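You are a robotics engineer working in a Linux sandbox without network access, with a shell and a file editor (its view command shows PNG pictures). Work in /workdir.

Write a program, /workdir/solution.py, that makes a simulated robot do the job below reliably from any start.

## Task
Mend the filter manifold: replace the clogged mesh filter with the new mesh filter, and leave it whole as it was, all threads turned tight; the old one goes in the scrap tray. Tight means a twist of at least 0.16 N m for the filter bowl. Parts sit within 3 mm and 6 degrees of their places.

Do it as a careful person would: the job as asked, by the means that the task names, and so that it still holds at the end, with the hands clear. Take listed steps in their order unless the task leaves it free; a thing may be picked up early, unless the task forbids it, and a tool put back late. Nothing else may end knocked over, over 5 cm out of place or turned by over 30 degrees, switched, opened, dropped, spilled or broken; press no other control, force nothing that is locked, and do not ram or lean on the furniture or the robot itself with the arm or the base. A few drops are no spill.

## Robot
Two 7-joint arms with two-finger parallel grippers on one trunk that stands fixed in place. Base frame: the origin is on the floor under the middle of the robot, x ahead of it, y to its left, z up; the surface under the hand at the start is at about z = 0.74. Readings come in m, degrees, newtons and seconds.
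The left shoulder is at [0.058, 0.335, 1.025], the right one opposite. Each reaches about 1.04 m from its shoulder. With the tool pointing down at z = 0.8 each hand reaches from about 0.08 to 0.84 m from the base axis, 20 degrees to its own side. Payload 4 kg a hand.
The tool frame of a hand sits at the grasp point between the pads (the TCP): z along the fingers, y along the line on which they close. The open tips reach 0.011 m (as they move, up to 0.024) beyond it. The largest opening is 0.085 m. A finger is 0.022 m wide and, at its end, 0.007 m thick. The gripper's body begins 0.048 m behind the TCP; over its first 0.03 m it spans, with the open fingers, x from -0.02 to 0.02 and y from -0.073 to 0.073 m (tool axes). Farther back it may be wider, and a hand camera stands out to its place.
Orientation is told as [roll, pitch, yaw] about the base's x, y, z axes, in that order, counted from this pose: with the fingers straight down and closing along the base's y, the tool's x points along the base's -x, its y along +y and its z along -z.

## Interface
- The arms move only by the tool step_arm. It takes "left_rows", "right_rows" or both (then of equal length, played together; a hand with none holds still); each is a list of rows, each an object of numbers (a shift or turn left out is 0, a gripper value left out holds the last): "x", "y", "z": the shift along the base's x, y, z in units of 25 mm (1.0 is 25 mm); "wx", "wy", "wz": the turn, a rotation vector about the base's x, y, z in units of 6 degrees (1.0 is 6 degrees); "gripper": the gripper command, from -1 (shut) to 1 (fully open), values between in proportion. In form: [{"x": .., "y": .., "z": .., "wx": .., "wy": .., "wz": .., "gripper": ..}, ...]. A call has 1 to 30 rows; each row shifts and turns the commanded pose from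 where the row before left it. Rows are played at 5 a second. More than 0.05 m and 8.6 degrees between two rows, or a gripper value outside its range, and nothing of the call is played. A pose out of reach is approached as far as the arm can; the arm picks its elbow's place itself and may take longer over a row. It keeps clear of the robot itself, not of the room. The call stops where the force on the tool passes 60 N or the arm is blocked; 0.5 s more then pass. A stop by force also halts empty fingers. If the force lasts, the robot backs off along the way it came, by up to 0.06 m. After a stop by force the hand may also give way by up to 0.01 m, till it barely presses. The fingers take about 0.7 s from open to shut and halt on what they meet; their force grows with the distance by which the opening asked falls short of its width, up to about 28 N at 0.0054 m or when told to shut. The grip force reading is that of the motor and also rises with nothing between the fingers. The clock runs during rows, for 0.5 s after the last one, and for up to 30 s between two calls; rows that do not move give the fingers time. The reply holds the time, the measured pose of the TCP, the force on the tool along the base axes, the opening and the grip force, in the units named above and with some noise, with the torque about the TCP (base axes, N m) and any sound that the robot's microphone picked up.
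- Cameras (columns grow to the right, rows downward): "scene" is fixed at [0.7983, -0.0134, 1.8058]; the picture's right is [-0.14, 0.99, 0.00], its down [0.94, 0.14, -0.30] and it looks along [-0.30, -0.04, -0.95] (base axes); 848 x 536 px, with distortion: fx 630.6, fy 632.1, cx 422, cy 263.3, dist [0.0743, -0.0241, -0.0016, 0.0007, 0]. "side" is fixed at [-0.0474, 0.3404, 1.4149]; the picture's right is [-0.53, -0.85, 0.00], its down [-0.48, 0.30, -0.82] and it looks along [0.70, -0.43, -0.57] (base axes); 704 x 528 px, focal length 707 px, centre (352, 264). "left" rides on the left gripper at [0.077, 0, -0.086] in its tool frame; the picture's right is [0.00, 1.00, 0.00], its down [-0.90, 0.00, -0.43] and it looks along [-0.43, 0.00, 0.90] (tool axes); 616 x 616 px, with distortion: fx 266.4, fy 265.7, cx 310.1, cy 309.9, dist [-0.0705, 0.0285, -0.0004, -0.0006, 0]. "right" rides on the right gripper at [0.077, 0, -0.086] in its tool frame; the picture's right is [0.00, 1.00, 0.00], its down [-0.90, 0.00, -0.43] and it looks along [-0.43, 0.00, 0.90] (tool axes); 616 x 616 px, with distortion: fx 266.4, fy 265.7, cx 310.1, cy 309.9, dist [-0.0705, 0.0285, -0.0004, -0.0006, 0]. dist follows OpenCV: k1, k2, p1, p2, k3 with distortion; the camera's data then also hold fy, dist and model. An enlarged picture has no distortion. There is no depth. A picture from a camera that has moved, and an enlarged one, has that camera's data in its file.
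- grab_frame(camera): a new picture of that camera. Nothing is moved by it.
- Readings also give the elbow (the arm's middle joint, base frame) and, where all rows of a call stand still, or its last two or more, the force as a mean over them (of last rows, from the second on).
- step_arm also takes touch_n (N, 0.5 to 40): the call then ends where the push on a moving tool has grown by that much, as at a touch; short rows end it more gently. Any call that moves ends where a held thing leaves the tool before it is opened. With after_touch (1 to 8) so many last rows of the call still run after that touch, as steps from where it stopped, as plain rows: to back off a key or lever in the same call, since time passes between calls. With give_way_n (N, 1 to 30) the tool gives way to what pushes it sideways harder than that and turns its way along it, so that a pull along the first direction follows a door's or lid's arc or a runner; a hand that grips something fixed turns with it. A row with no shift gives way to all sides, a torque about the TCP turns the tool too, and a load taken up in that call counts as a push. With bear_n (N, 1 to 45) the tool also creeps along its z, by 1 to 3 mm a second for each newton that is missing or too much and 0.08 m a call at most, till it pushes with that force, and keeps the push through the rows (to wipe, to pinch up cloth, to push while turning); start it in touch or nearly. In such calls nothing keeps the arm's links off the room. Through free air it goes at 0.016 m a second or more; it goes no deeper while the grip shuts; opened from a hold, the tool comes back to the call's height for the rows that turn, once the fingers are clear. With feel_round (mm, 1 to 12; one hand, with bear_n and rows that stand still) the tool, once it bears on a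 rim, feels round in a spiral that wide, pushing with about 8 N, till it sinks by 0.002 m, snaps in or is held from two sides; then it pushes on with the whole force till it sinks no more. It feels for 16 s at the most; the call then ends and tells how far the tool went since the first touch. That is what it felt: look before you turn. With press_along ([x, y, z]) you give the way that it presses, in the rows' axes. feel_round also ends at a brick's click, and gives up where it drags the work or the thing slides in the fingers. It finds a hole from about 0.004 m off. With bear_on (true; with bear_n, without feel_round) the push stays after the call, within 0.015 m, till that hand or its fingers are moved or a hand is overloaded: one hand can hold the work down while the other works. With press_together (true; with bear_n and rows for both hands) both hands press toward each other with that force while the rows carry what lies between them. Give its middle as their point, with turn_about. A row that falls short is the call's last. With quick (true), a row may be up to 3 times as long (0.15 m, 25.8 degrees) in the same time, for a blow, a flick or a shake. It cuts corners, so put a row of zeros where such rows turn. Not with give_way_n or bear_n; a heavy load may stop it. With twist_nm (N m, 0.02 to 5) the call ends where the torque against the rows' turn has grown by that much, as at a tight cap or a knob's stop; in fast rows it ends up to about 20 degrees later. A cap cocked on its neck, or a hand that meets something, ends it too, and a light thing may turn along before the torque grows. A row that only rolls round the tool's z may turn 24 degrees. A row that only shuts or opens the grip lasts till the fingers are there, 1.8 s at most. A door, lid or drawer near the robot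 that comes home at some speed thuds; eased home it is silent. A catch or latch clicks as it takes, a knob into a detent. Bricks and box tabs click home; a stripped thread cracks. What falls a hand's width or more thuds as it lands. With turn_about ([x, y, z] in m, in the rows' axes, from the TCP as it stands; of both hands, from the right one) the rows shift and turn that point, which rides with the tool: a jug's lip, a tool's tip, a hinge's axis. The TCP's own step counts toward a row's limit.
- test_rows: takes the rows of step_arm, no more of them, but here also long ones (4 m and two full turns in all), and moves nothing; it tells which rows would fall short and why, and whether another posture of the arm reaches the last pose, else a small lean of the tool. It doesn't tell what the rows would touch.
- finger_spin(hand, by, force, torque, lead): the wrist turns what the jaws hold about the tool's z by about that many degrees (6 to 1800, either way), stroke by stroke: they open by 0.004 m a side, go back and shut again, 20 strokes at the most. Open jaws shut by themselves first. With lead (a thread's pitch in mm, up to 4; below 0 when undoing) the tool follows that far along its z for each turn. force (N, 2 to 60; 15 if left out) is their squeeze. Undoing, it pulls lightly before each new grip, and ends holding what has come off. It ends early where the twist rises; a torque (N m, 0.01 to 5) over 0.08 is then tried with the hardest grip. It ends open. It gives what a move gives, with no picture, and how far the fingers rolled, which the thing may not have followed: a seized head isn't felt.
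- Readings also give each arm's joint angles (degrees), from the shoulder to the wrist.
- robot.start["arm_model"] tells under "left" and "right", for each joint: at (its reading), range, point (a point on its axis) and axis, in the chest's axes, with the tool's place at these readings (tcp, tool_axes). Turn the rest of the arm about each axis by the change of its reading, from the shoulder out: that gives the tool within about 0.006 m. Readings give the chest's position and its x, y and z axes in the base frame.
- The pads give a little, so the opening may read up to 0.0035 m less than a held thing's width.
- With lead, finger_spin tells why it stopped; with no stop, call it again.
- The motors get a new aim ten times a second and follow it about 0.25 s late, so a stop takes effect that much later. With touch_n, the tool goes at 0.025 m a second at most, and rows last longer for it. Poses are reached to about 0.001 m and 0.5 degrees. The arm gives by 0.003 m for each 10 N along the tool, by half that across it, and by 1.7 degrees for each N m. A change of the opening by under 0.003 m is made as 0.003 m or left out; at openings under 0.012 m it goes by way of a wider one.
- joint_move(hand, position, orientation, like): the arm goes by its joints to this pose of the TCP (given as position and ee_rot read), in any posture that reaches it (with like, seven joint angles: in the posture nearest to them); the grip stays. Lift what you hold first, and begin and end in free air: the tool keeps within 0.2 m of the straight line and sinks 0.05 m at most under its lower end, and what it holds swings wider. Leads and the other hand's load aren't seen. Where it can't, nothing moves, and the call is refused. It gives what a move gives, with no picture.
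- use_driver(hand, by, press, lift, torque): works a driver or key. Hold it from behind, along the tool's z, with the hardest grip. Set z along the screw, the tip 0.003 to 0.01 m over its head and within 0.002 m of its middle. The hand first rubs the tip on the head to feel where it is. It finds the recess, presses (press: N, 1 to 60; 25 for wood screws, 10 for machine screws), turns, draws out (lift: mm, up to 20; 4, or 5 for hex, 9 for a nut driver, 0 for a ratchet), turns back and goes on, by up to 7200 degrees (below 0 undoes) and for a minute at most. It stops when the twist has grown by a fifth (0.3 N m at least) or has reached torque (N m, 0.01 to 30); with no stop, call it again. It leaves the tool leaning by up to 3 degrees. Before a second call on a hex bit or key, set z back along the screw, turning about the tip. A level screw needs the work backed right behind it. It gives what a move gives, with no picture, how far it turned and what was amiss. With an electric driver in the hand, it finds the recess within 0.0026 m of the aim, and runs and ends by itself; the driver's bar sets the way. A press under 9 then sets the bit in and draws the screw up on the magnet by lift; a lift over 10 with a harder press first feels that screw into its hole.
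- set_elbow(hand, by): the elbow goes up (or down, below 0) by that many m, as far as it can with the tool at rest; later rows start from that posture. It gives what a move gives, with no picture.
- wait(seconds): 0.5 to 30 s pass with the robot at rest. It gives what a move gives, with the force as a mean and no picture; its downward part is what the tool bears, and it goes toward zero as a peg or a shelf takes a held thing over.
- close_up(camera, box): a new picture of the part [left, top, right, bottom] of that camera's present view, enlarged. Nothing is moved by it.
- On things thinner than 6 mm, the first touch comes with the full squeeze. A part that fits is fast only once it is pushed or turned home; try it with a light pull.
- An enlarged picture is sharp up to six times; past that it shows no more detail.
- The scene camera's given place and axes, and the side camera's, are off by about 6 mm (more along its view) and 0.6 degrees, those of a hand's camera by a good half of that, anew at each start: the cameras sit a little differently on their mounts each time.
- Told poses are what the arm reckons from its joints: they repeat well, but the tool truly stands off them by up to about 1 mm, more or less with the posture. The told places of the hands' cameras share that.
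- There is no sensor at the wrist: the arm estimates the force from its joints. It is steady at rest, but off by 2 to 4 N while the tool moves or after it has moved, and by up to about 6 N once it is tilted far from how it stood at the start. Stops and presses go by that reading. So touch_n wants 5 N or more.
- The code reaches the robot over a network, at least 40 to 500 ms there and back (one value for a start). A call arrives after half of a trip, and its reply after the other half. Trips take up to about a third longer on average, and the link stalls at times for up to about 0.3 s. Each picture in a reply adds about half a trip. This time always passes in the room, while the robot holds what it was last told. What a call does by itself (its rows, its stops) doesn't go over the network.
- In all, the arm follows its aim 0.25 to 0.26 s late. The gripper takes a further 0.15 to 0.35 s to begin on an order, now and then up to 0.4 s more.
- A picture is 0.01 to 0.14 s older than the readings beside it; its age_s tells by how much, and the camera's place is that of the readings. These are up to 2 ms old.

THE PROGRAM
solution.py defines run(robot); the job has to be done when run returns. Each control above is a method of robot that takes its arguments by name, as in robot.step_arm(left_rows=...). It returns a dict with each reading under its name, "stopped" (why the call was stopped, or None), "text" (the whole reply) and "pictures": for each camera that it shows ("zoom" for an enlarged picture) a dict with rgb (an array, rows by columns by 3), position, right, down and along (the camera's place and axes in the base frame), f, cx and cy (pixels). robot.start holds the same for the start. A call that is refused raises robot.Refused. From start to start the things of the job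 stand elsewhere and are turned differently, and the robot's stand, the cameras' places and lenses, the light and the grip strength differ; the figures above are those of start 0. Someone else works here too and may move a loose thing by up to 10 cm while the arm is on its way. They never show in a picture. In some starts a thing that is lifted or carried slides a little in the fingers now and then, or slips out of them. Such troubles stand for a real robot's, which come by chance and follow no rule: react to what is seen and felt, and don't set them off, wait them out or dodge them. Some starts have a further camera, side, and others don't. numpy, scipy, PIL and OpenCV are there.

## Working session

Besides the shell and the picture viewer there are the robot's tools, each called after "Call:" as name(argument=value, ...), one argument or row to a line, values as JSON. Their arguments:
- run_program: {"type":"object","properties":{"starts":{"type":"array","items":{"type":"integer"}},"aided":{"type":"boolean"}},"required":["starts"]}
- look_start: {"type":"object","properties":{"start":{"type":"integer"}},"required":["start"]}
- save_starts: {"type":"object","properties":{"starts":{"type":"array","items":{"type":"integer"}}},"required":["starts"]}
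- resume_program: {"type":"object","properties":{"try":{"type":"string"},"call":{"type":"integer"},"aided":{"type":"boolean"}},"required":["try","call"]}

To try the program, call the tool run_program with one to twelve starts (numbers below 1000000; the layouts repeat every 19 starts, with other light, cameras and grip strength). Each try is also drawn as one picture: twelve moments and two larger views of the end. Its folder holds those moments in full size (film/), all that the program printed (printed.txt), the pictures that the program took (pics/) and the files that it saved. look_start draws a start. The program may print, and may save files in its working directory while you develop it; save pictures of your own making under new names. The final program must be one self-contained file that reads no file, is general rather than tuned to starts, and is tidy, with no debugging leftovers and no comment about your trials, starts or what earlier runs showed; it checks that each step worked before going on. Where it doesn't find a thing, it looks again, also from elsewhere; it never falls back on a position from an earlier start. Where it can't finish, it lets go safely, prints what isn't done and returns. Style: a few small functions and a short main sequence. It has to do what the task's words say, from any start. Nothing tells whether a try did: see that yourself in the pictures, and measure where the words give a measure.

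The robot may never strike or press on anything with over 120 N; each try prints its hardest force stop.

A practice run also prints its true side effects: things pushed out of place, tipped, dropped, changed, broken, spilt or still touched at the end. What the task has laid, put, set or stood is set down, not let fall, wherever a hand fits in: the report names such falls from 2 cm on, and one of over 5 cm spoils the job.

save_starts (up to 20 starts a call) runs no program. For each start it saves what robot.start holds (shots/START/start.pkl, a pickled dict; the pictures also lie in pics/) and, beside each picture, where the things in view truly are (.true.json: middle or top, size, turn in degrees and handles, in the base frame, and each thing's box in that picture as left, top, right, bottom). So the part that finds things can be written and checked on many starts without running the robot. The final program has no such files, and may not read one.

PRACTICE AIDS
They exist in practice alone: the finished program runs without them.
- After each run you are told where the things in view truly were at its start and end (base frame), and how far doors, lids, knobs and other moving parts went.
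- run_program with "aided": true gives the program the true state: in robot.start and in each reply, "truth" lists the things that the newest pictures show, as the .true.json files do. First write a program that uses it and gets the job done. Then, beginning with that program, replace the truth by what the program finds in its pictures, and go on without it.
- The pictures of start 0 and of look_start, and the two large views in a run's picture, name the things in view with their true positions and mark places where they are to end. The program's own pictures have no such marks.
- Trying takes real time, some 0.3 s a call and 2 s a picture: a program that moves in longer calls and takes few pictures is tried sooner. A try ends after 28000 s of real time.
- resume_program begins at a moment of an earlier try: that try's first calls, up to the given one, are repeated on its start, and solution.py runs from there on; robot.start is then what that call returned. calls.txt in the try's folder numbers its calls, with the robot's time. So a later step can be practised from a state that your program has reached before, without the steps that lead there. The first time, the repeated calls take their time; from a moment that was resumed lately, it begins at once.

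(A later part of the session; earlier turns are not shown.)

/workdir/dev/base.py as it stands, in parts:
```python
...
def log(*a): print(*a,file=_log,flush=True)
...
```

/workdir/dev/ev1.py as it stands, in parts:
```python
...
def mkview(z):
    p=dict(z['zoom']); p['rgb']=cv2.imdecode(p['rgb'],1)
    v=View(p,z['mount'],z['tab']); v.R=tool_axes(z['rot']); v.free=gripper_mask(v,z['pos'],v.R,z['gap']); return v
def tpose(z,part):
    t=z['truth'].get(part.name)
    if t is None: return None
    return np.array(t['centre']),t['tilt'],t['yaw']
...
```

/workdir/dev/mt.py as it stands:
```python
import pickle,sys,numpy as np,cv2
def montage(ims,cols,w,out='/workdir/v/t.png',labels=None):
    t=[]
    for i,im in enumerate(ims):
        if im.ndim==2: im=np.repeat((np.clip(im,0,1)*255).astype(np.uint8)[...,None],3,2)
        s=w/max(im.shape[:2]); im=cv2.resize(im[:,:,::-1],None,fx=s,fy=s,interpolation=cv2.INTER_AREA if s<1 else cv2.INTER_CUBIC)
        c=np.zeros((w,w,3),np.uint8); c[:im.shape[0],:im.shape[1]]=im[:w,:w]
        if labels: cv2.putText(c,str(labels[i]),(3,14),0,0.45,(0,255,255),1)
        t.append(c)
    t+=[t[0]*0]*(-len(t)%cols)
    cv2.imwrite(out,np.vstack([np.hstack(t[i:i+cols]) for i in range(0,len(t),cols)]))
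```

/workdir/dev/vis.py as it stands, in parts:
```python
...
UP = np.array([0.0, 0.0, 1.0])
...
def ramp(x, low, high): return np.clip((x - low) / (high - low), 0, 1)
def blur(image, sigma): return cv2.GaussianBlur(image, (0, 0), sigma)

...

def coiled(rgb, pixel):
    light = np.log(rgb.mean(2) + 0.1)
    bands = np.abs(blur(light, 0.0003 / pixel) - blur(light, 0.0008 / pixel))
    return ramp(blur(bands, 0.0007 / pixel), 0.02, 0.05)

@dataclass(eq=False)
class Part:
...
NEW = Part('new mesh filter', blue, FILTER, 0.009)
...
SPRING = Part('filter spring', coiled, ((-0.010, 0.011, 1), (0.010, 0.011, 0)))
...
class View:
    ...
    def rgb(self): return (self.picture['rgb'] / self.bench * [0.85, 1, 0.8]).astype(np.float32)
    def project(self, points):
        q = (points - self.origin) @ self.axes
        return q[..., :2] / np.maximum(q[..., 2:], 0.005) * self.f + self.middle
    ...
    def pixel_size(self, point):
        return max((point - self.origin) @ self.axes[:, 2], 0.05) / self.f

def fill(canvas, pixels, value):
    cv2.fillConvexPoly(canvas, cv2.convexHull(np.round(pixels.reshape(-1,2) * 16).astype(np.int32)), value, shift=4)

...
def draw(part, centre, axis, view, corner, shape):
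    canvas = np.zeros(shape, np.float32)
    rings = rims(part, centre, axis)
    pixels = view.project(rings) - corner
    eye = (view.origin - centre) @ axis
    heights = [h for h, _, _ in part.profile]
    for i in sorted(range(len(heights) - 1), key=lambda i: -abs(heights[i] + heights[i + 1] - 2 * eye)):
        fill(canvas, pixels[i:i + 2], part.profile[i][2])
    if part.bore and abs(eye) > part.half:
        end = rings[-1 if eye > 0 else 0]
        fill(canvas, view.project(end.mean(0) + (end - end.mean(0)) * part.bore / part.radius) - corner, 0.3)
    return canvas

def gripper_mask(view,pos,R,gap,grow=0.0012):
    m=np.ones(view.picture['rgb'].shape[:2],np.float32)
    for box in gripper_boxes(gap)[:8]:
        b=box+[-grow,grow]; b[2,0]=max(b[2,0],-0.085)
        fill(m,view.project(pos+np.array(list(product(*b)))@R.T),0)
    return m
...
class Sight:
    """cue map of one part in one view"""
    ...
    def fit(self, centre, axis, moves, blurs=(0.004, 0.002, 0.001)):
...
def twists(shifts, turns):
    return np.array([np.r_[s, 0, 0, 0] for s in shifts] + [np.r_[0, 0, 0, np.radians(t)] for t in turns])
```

View /workdir/v/t2.png

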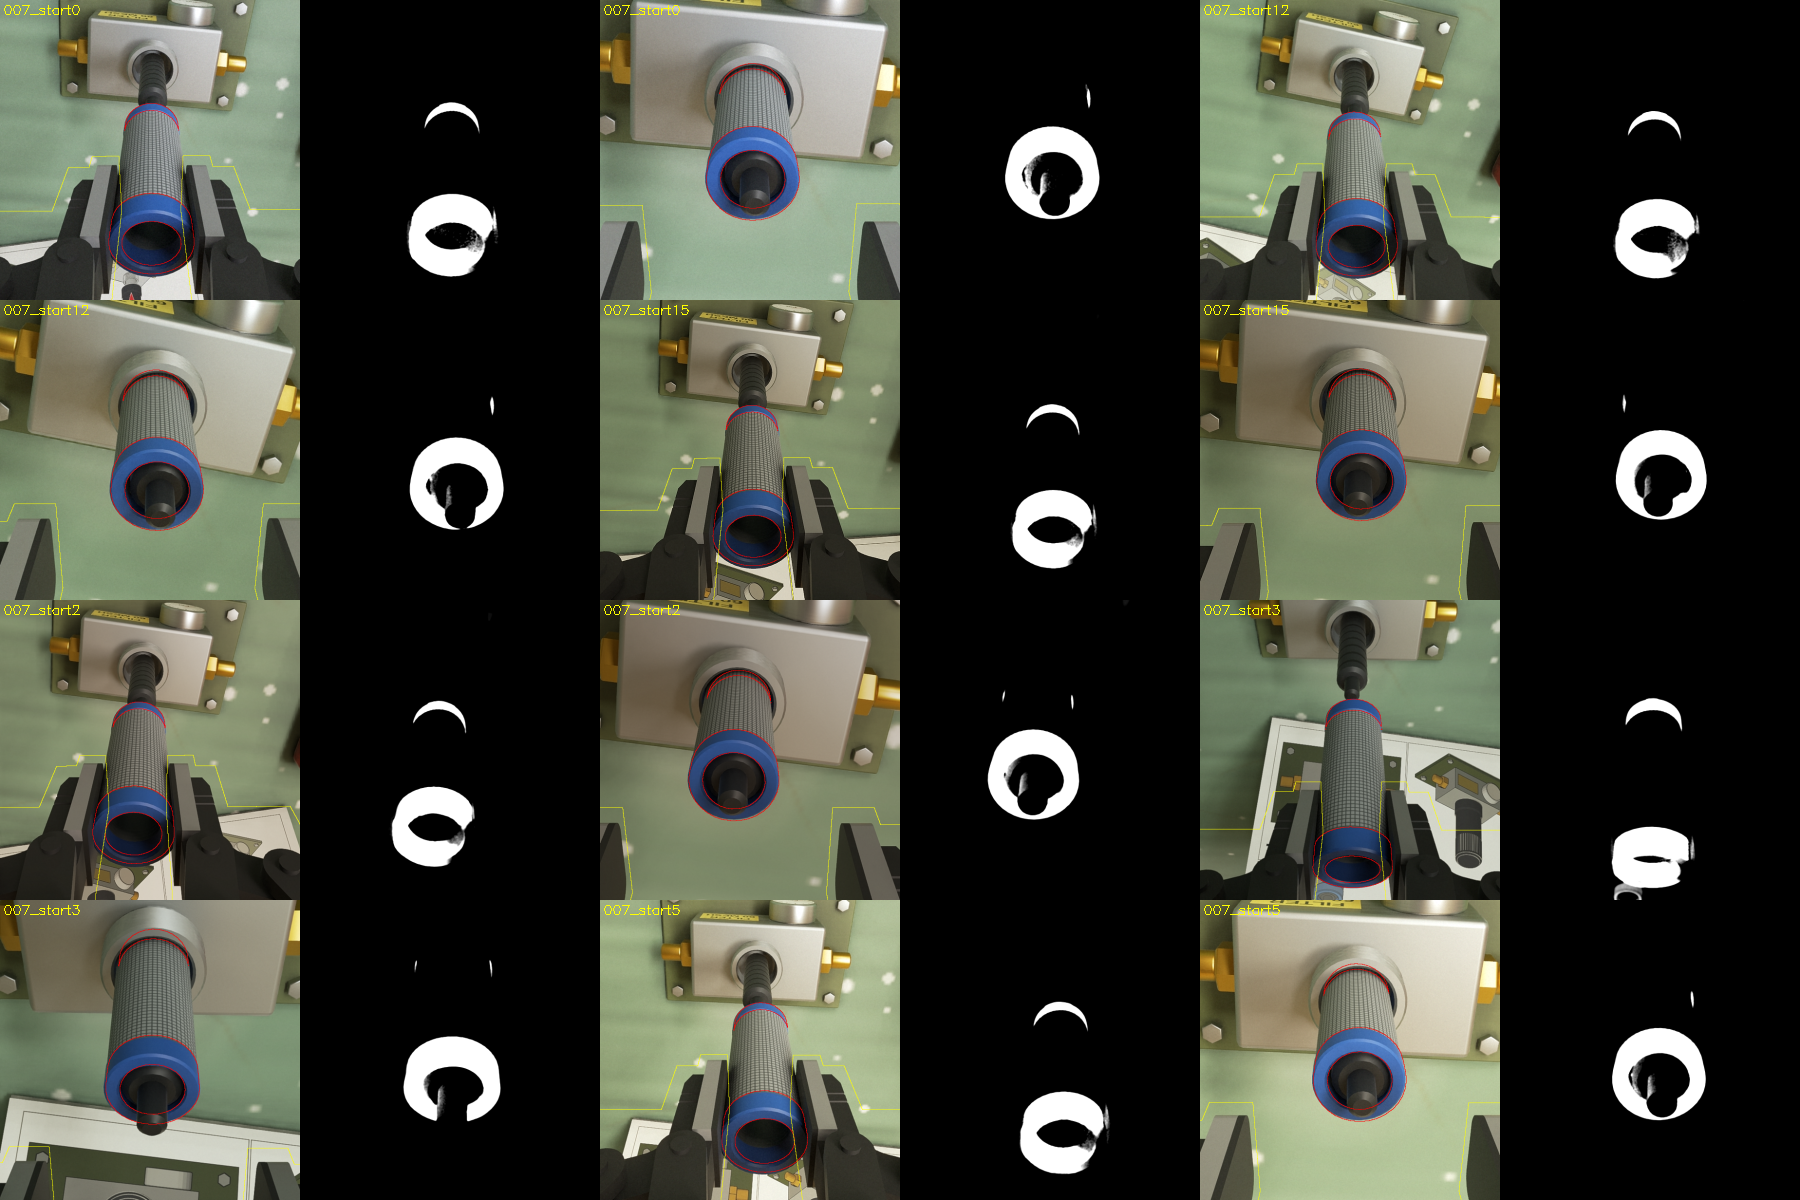

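View /workdir/v/t.png

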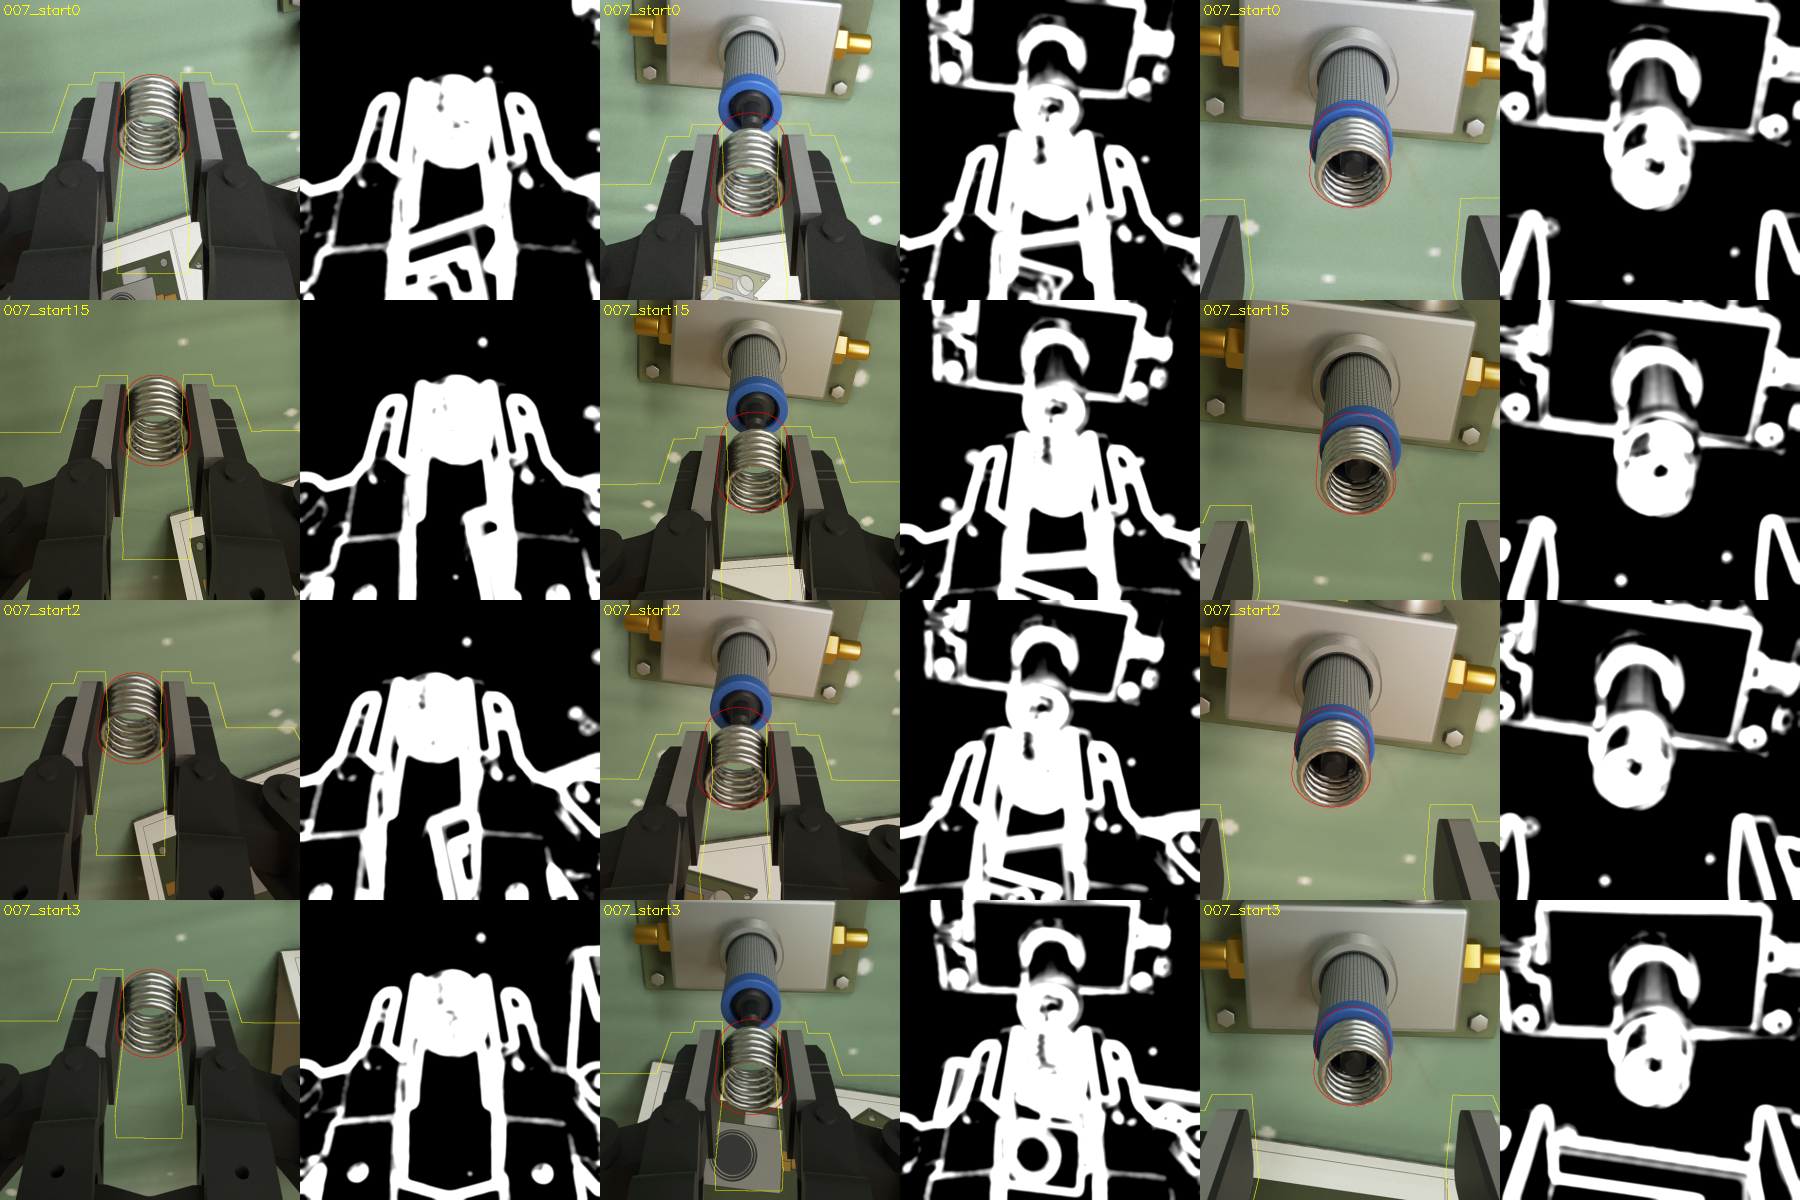

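```bash
cd /workdir && python3 - <<'E'
s=open('dev/vis.py').read()
a=s.index("    if part.bore and"); b=s.index('def gripper_mask')
s=s[:a]+'''    if part.bore and abs(eye) > part.half:
        ends = rings[-2:] if eye > 0 else rings[:2]
        middles = ends.mean(1, keepdims=True)
        bore = middles + (ends - middles) * part.bore / np.linalg.norm(ends - middles,axis=2,keepdims=True)
        area, hole = cv2.intersectConvexConvex(*(view.project(bore) - corner).astype(np.float32))
        if area > 1:
            fill(canvas, hole, 0)
    return canvas

'''+s[b:]
a=s.index('def coiled'); b=s.index('@dataclass')
s=s[:a]+'''def disc(size):
    return cv2.getStructuringElement(cv2.MORPH_ELLIPSE, (int(size) | 1,) * 2)

def coiled(rgb, pixel):
    light = np.log(blur(rgb[..., [0, 2]].mean(2), 0.0003 / pixel) + 0.15)
    wires = ramp(cv2.morphologyEx(light, cv2.MORPH_TOPHAT, disc(0.003 / pixel)), 0.12, 0.24)
    return cv2.morphologyEx(cv2.morphologyEx(wires, cv2.MORPH_CLOSE, disc(0.005 / pixel)), cv2.MORPH_OPEN, disc(0.004 / pixel))

'''+s[b:]
open('dev/vis.py','w').write(s)
E
cat > dev/ev2.py <<'E'
import sys; sys.path.insert(0,'dev')
from ev1 import *
D=[]
for z in Z:
    for part,tags in ((NEW,('new over stem','gripped new mesh filter')),):
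        if z['tag'] in tags and tpose(z,part) and z['run'].startswith('007'):
            v=mkview(z); D.append((v,tpose(z,part)[0],Sight(part,v,tpose(z,part)[0])))
for cap,rm,bore in product((.007,.008,.009),(.0122,.013),(.0087,.0095)):
    NEW.profile=((-0.038,.013,1),(-.038+cap,.013,0),(-.038+cap,rm,0),(.038-cap,rm,0),(.038-cap,.013,1),(.038,.013,0)); NEW.bore=bore
    E=[]
    for v,c,s in D:
        c2,a2,sc=s.fit(c,UP,twists([v.R[:,0]*.003,v.R[:,1]*.001,v.R[:,2]*.006],[v.R[:,1]*5]))
        E.append(np.r_[(c2-c)@v.R*1e3,np.degrees(a2@v.R[:,0]-UP@v.R[:,0]),sc])
    print(cap,rm,bore,np.round(np.mean(E,0),2),np.round(np.std(E,0),2))
E
python3 dev/ev2.py;  python3 dev/ev1.py spring "over filter spring,spring back" | grep 007 | head -12;  python3 dev/ev1.py spring "spring carried,spring over stem,spring back,over filter spring" hand | head -20
```

```text
0.007 0.0122 0.0087 [-0.28  0.14  1.06  0.42  0.84] [0.38 0.41 0.71 0.24 0.22]
0.007 0.0122 0.0095 [-0.78  0.18  1.89 -0.21  0.8 ] [0.46 0.42 0.87 0.27 0.21]
0.007 0.013 0.0087 [-0.28  0.14  1.06  0.42  0.84] [0.38 0.41 0.71 0.24 0.22]
0.007 0.013 0.0095 [-0.78  0.18  1.89 -0.21  0.8 ] [0.46 0.42 0.87 0.27 0.21]
0.008 0.0122 0.0087 [-0.43  0.12  1.11 -0.06  0.83] [0.42 0.41 0.76 0.23 0.22]
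0.008 0.0122 0.0095 [-0.86  0.16  1.8  -0.63  0.85] [0.49 0.42 0.94 0.27 0.22]
0.008 0.013 0.0087 [-0.43  0.12  1.11 -0.06  0.83] [0.42 0.41 0.76 0.23 0.22]
0.008 0.013 0.0095 [-0.86  0.16  1.8  -0.63  0.85] [0.49 0.42 0.94 0.27 0.22]
0.009 0.0122 0.0087 [-0.65  0.1   1.3  -0.61  0.8 ] [0.44 0.4  0.85 0.42 0.21]
0.009 0.0122 0.0095 [-0.98  0.14  1.79 -1.06  0.83] [0.53 0.41 1.   0.38 0.22]
0.009 0.013 0.0087 [-0.65  0.1   1.3  -0.61  0.8 ] [0.44 0.4  0.85 0.42 0.21]
0.009 0.013 0.0095 [-0.98  0.14  1.79 -1.06  0.83] [0.53 0.41 1.   0.38 0.22]
007_start0 over filter sp err tool [1.  0.5 0. ] tilt 0.0/0 sc 0.40 t 0.04
007_start0 over filter sp err tool [-0.7  0.6  0. ] tilt 0.0/0 sc 0.36 t 0.03
007_start0 spring back err tool [0.9 0.  0. ] tilt 0.0/0 sc 0.40 t 0.05
007_start12 over filter sp err tool [0.5 0.4 0. ] tilt 0.0/0 sc 0.38 t 0.06
007_start15 over filter sp err tool [2.9 0.9 0. ] tilt 0.0/0 sc 0.44 t 0.04
007_start15 over filter sp err tool [0.2 0.5 0. ] tilt 0.0/0 sc 0.40 t 0.04
007_start15 spring back err tool [2.  0.2 0. ] tilt 0.0/0 sc 0.41 t 0.05
007_start2 over filter sp err tool [3.  0.1 0.1] tilt 0.0/0 sc 0.43 t 0.04
007_start2 over filter sp err tool [-0.  -0.2  0. ] tilt 0.0/0 sc 0.37 t 0.04
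007_start2 spring back err tool [1.5 0.1 0. ] tilt 0.0/0 sc 0.40 t 0.05
007_start3 over filter sp err tool [2.1 0.3 0. ] tilt 0.0/0 sc 0.43 t 0.03
007_start3 over filter sp err tool [-0.7  0.1  0. ] tilt 0.0/0 sc 0.37 t 0.04
007_start0 over filter sp err tool [-5.2  0.3 10.8] tilt 10.7/0 sc 0.47 t 0.07
007_start0 spring carried err tool [-3.6  0.4  6.1] tilt 4.3/1 sc 0.79 t 0.04
007_start0 over filter sp err tool [-6.   0.3 11.6] tilt 10.1/0 sc 0.43 t 0.06
007_start0 spring over st err tool [-2.9  0.1  5.5] tilt 3.6/0 sc 0.77 t 0.07
007_start0 spring back err tool [-5.7 -0.1 12.1] tilt 8.8/0 sc 0.46 t 0.06
007_start12 over filter sp err tool [-6.2  0.3 11.9] tilt 10.5/0 sc 0.45 t 0.06
007_start15 over filter sp err tool [-3.3  0.8 10.4] tilt 5.3/0 sc 0.46 t 0.07
007_start15 spring carried err tool [-3.5  0.4  6.1] tilt 4.2/1 sc 0.89 t 0.05
007_start15 over filter sp err tool [-4.9  0.2 11.5] tilt 10.2/0 sc 0.48 t 0.06
007_start15 spring over st err tool [-2.8  0.3  5.7] tilt 3.7/0 sc 0.76 t 0.06
007_start15 spring back err tool [-4.8  0.  11.8] tilt 7.8/0 sc 0.45 t 0.07
007_start2 over filter sp err tool [-4.1 -0.  11.5] tilt 5.5/0 sc 0.45 t 0.07
007_start2 spring carried err tool [-3.3  0.1  5.7] tilt 5.8/1 sc 0.83 t 0.07
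007_start2 over filter sp err tool [-4.6 -0.4 10.1] tilt 10.8/0 sc 0.44 t 0.06
007_start2 spring over st err tool [-3.1  0.4  5.9] tilt 4.5/0 sc 0.71 t 0.06
007_start2 spring back err tool [-4.7 -0.3 11.5] tilt 8.9/0 sc 0.44 t 0.07
007_start3 over filter sp err tool [-3.3  0.1  9.5] tilt 6.2/0 sc 0.44 t 0.07
007_start3 spring carried err tool [-4.7  1.1  6. ] tilt 4.2/0 sc 0.74 t 0.05
007_start3 over filter sp err tool [-5.6 -0.1 10.9] tilt 9.6/0 sc 0.43 t 0.06
007_start3 spring over st err tool [-3.3  1.7  3.3] tilt 3.0/0 sc 0.68 t 0.05
```

View /workdir/v/t.png

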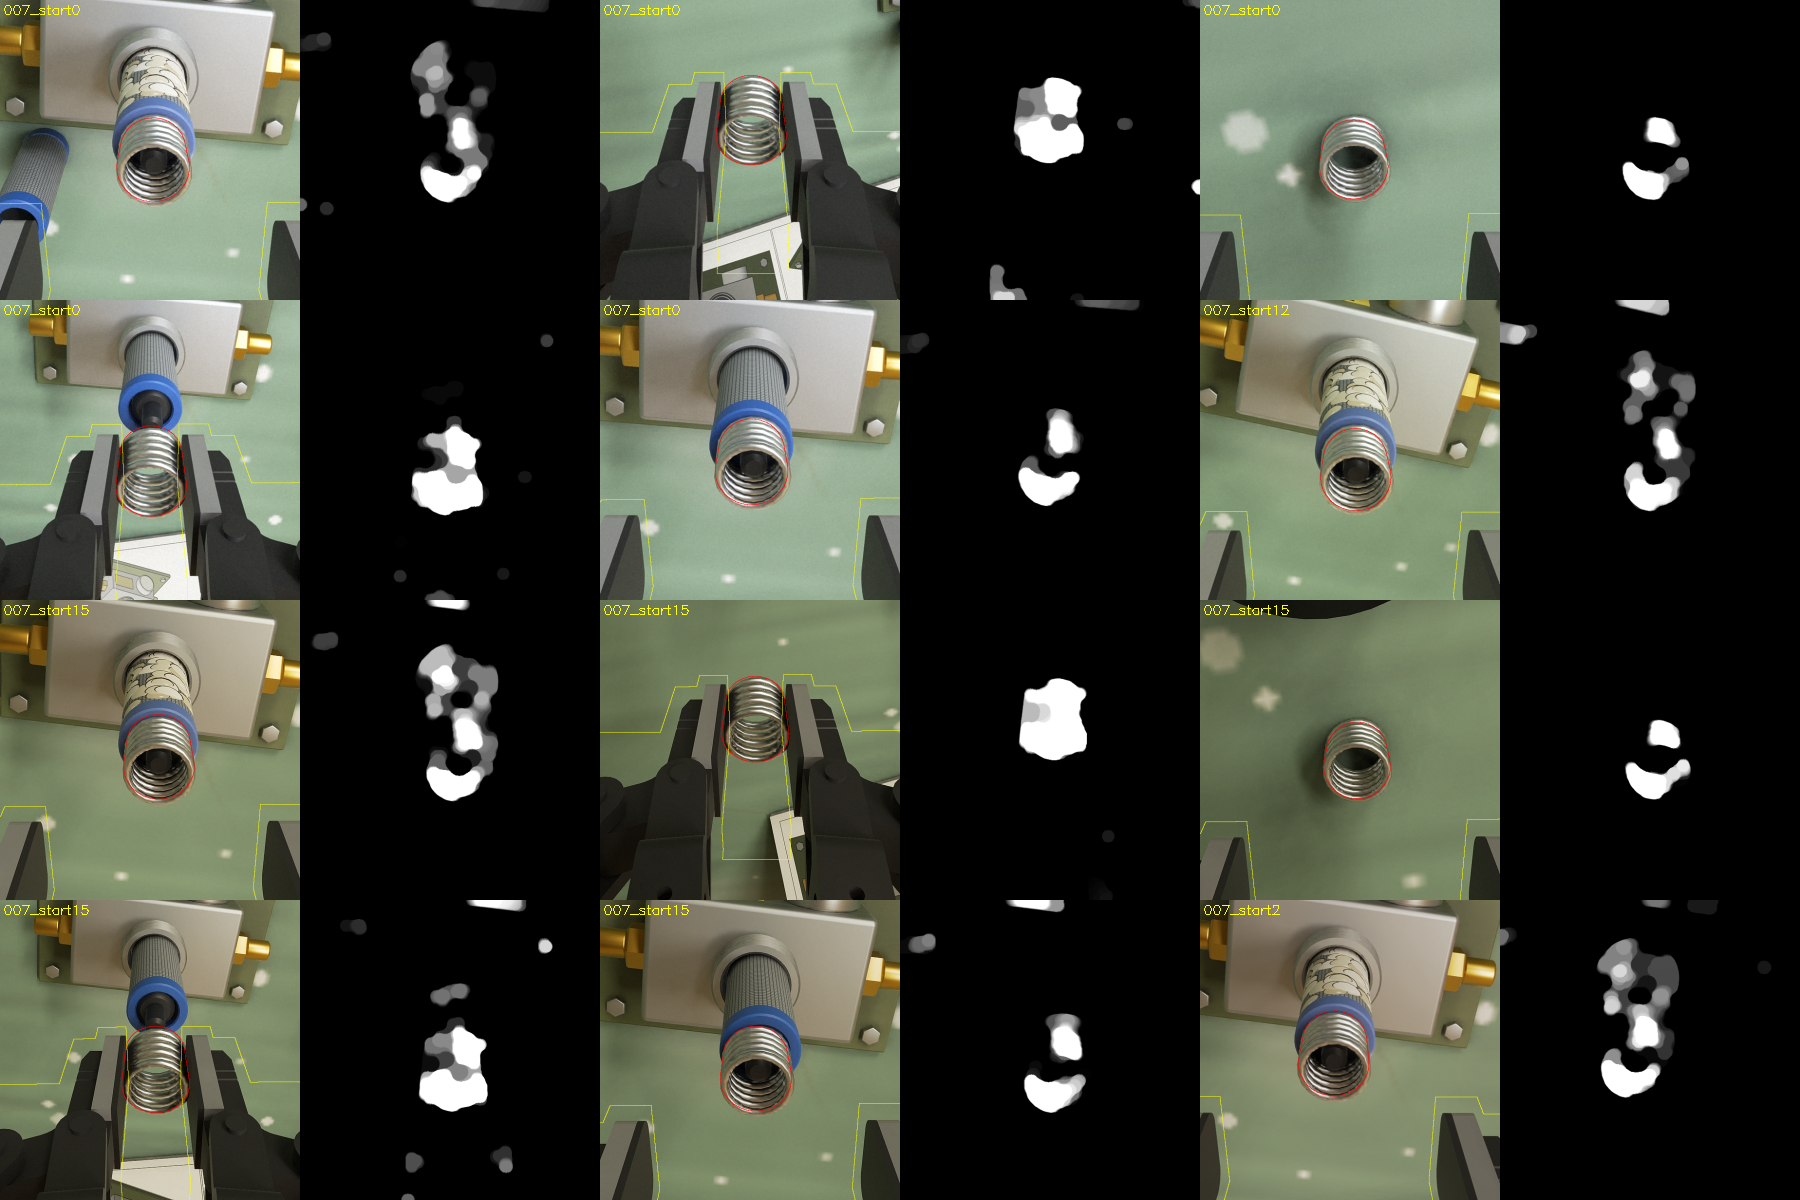

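```bash
cd /workdir && cat > dev/ev3.py <<'E'
import sys; sys.path.insert(0,'dev')
from ev1 import *
import vis
def cue2(rgb,pixel):
    light = np.log(blur(rgb[..., [0, 2]].mean(2), 0.00022 / pixel) + 0.15)
    wires = ramp(cv2.morphologyEx(light, cv2.MORPH_TOPHAT, disc(0.0032 / pixel)), 0.08, 0.16)
    filled=cv2.morphologyEx(wires, cv2.MORPH_CLOSE, disc(0.009 / pixel))
    return wires,cv2.morphologyEx(filled, cv2.MORPH_OPEN, disc(0.008 / pixel))
ims=[];lab=[]
sel=[z for z in Z if z['tag'] in ('near filter spring','search filter spring')][::2][:12]+[z for z in Z if z['tag'] in ('spring over stem','spring back','over filter spring')][::7][:6]
for z in sel:
    tp=tpose(z,SPRING)
    if tp is None: continue
    v=mkview(z); p=v.pixel_size(tp[0]); u=v.project(tp[0]); h=int(0.024/p)
    M=np.c_[np.eye(2),h-u]; cr=lambda im:cv2.warpAffine(im,M,(2*h,2*h))
    a,b=cue2(v.rgb,p)
    ims+=[cr(v.picture['rgb']),cr(a),cr(b)]; lab+=['%s %.2f'%(z['tag'][:6],p*1e3),'t%d'%tp[1],'']
montage(ims,9,200,labels=lab)
E
python3 dev/ev3.py
```

```text
(no output)
```

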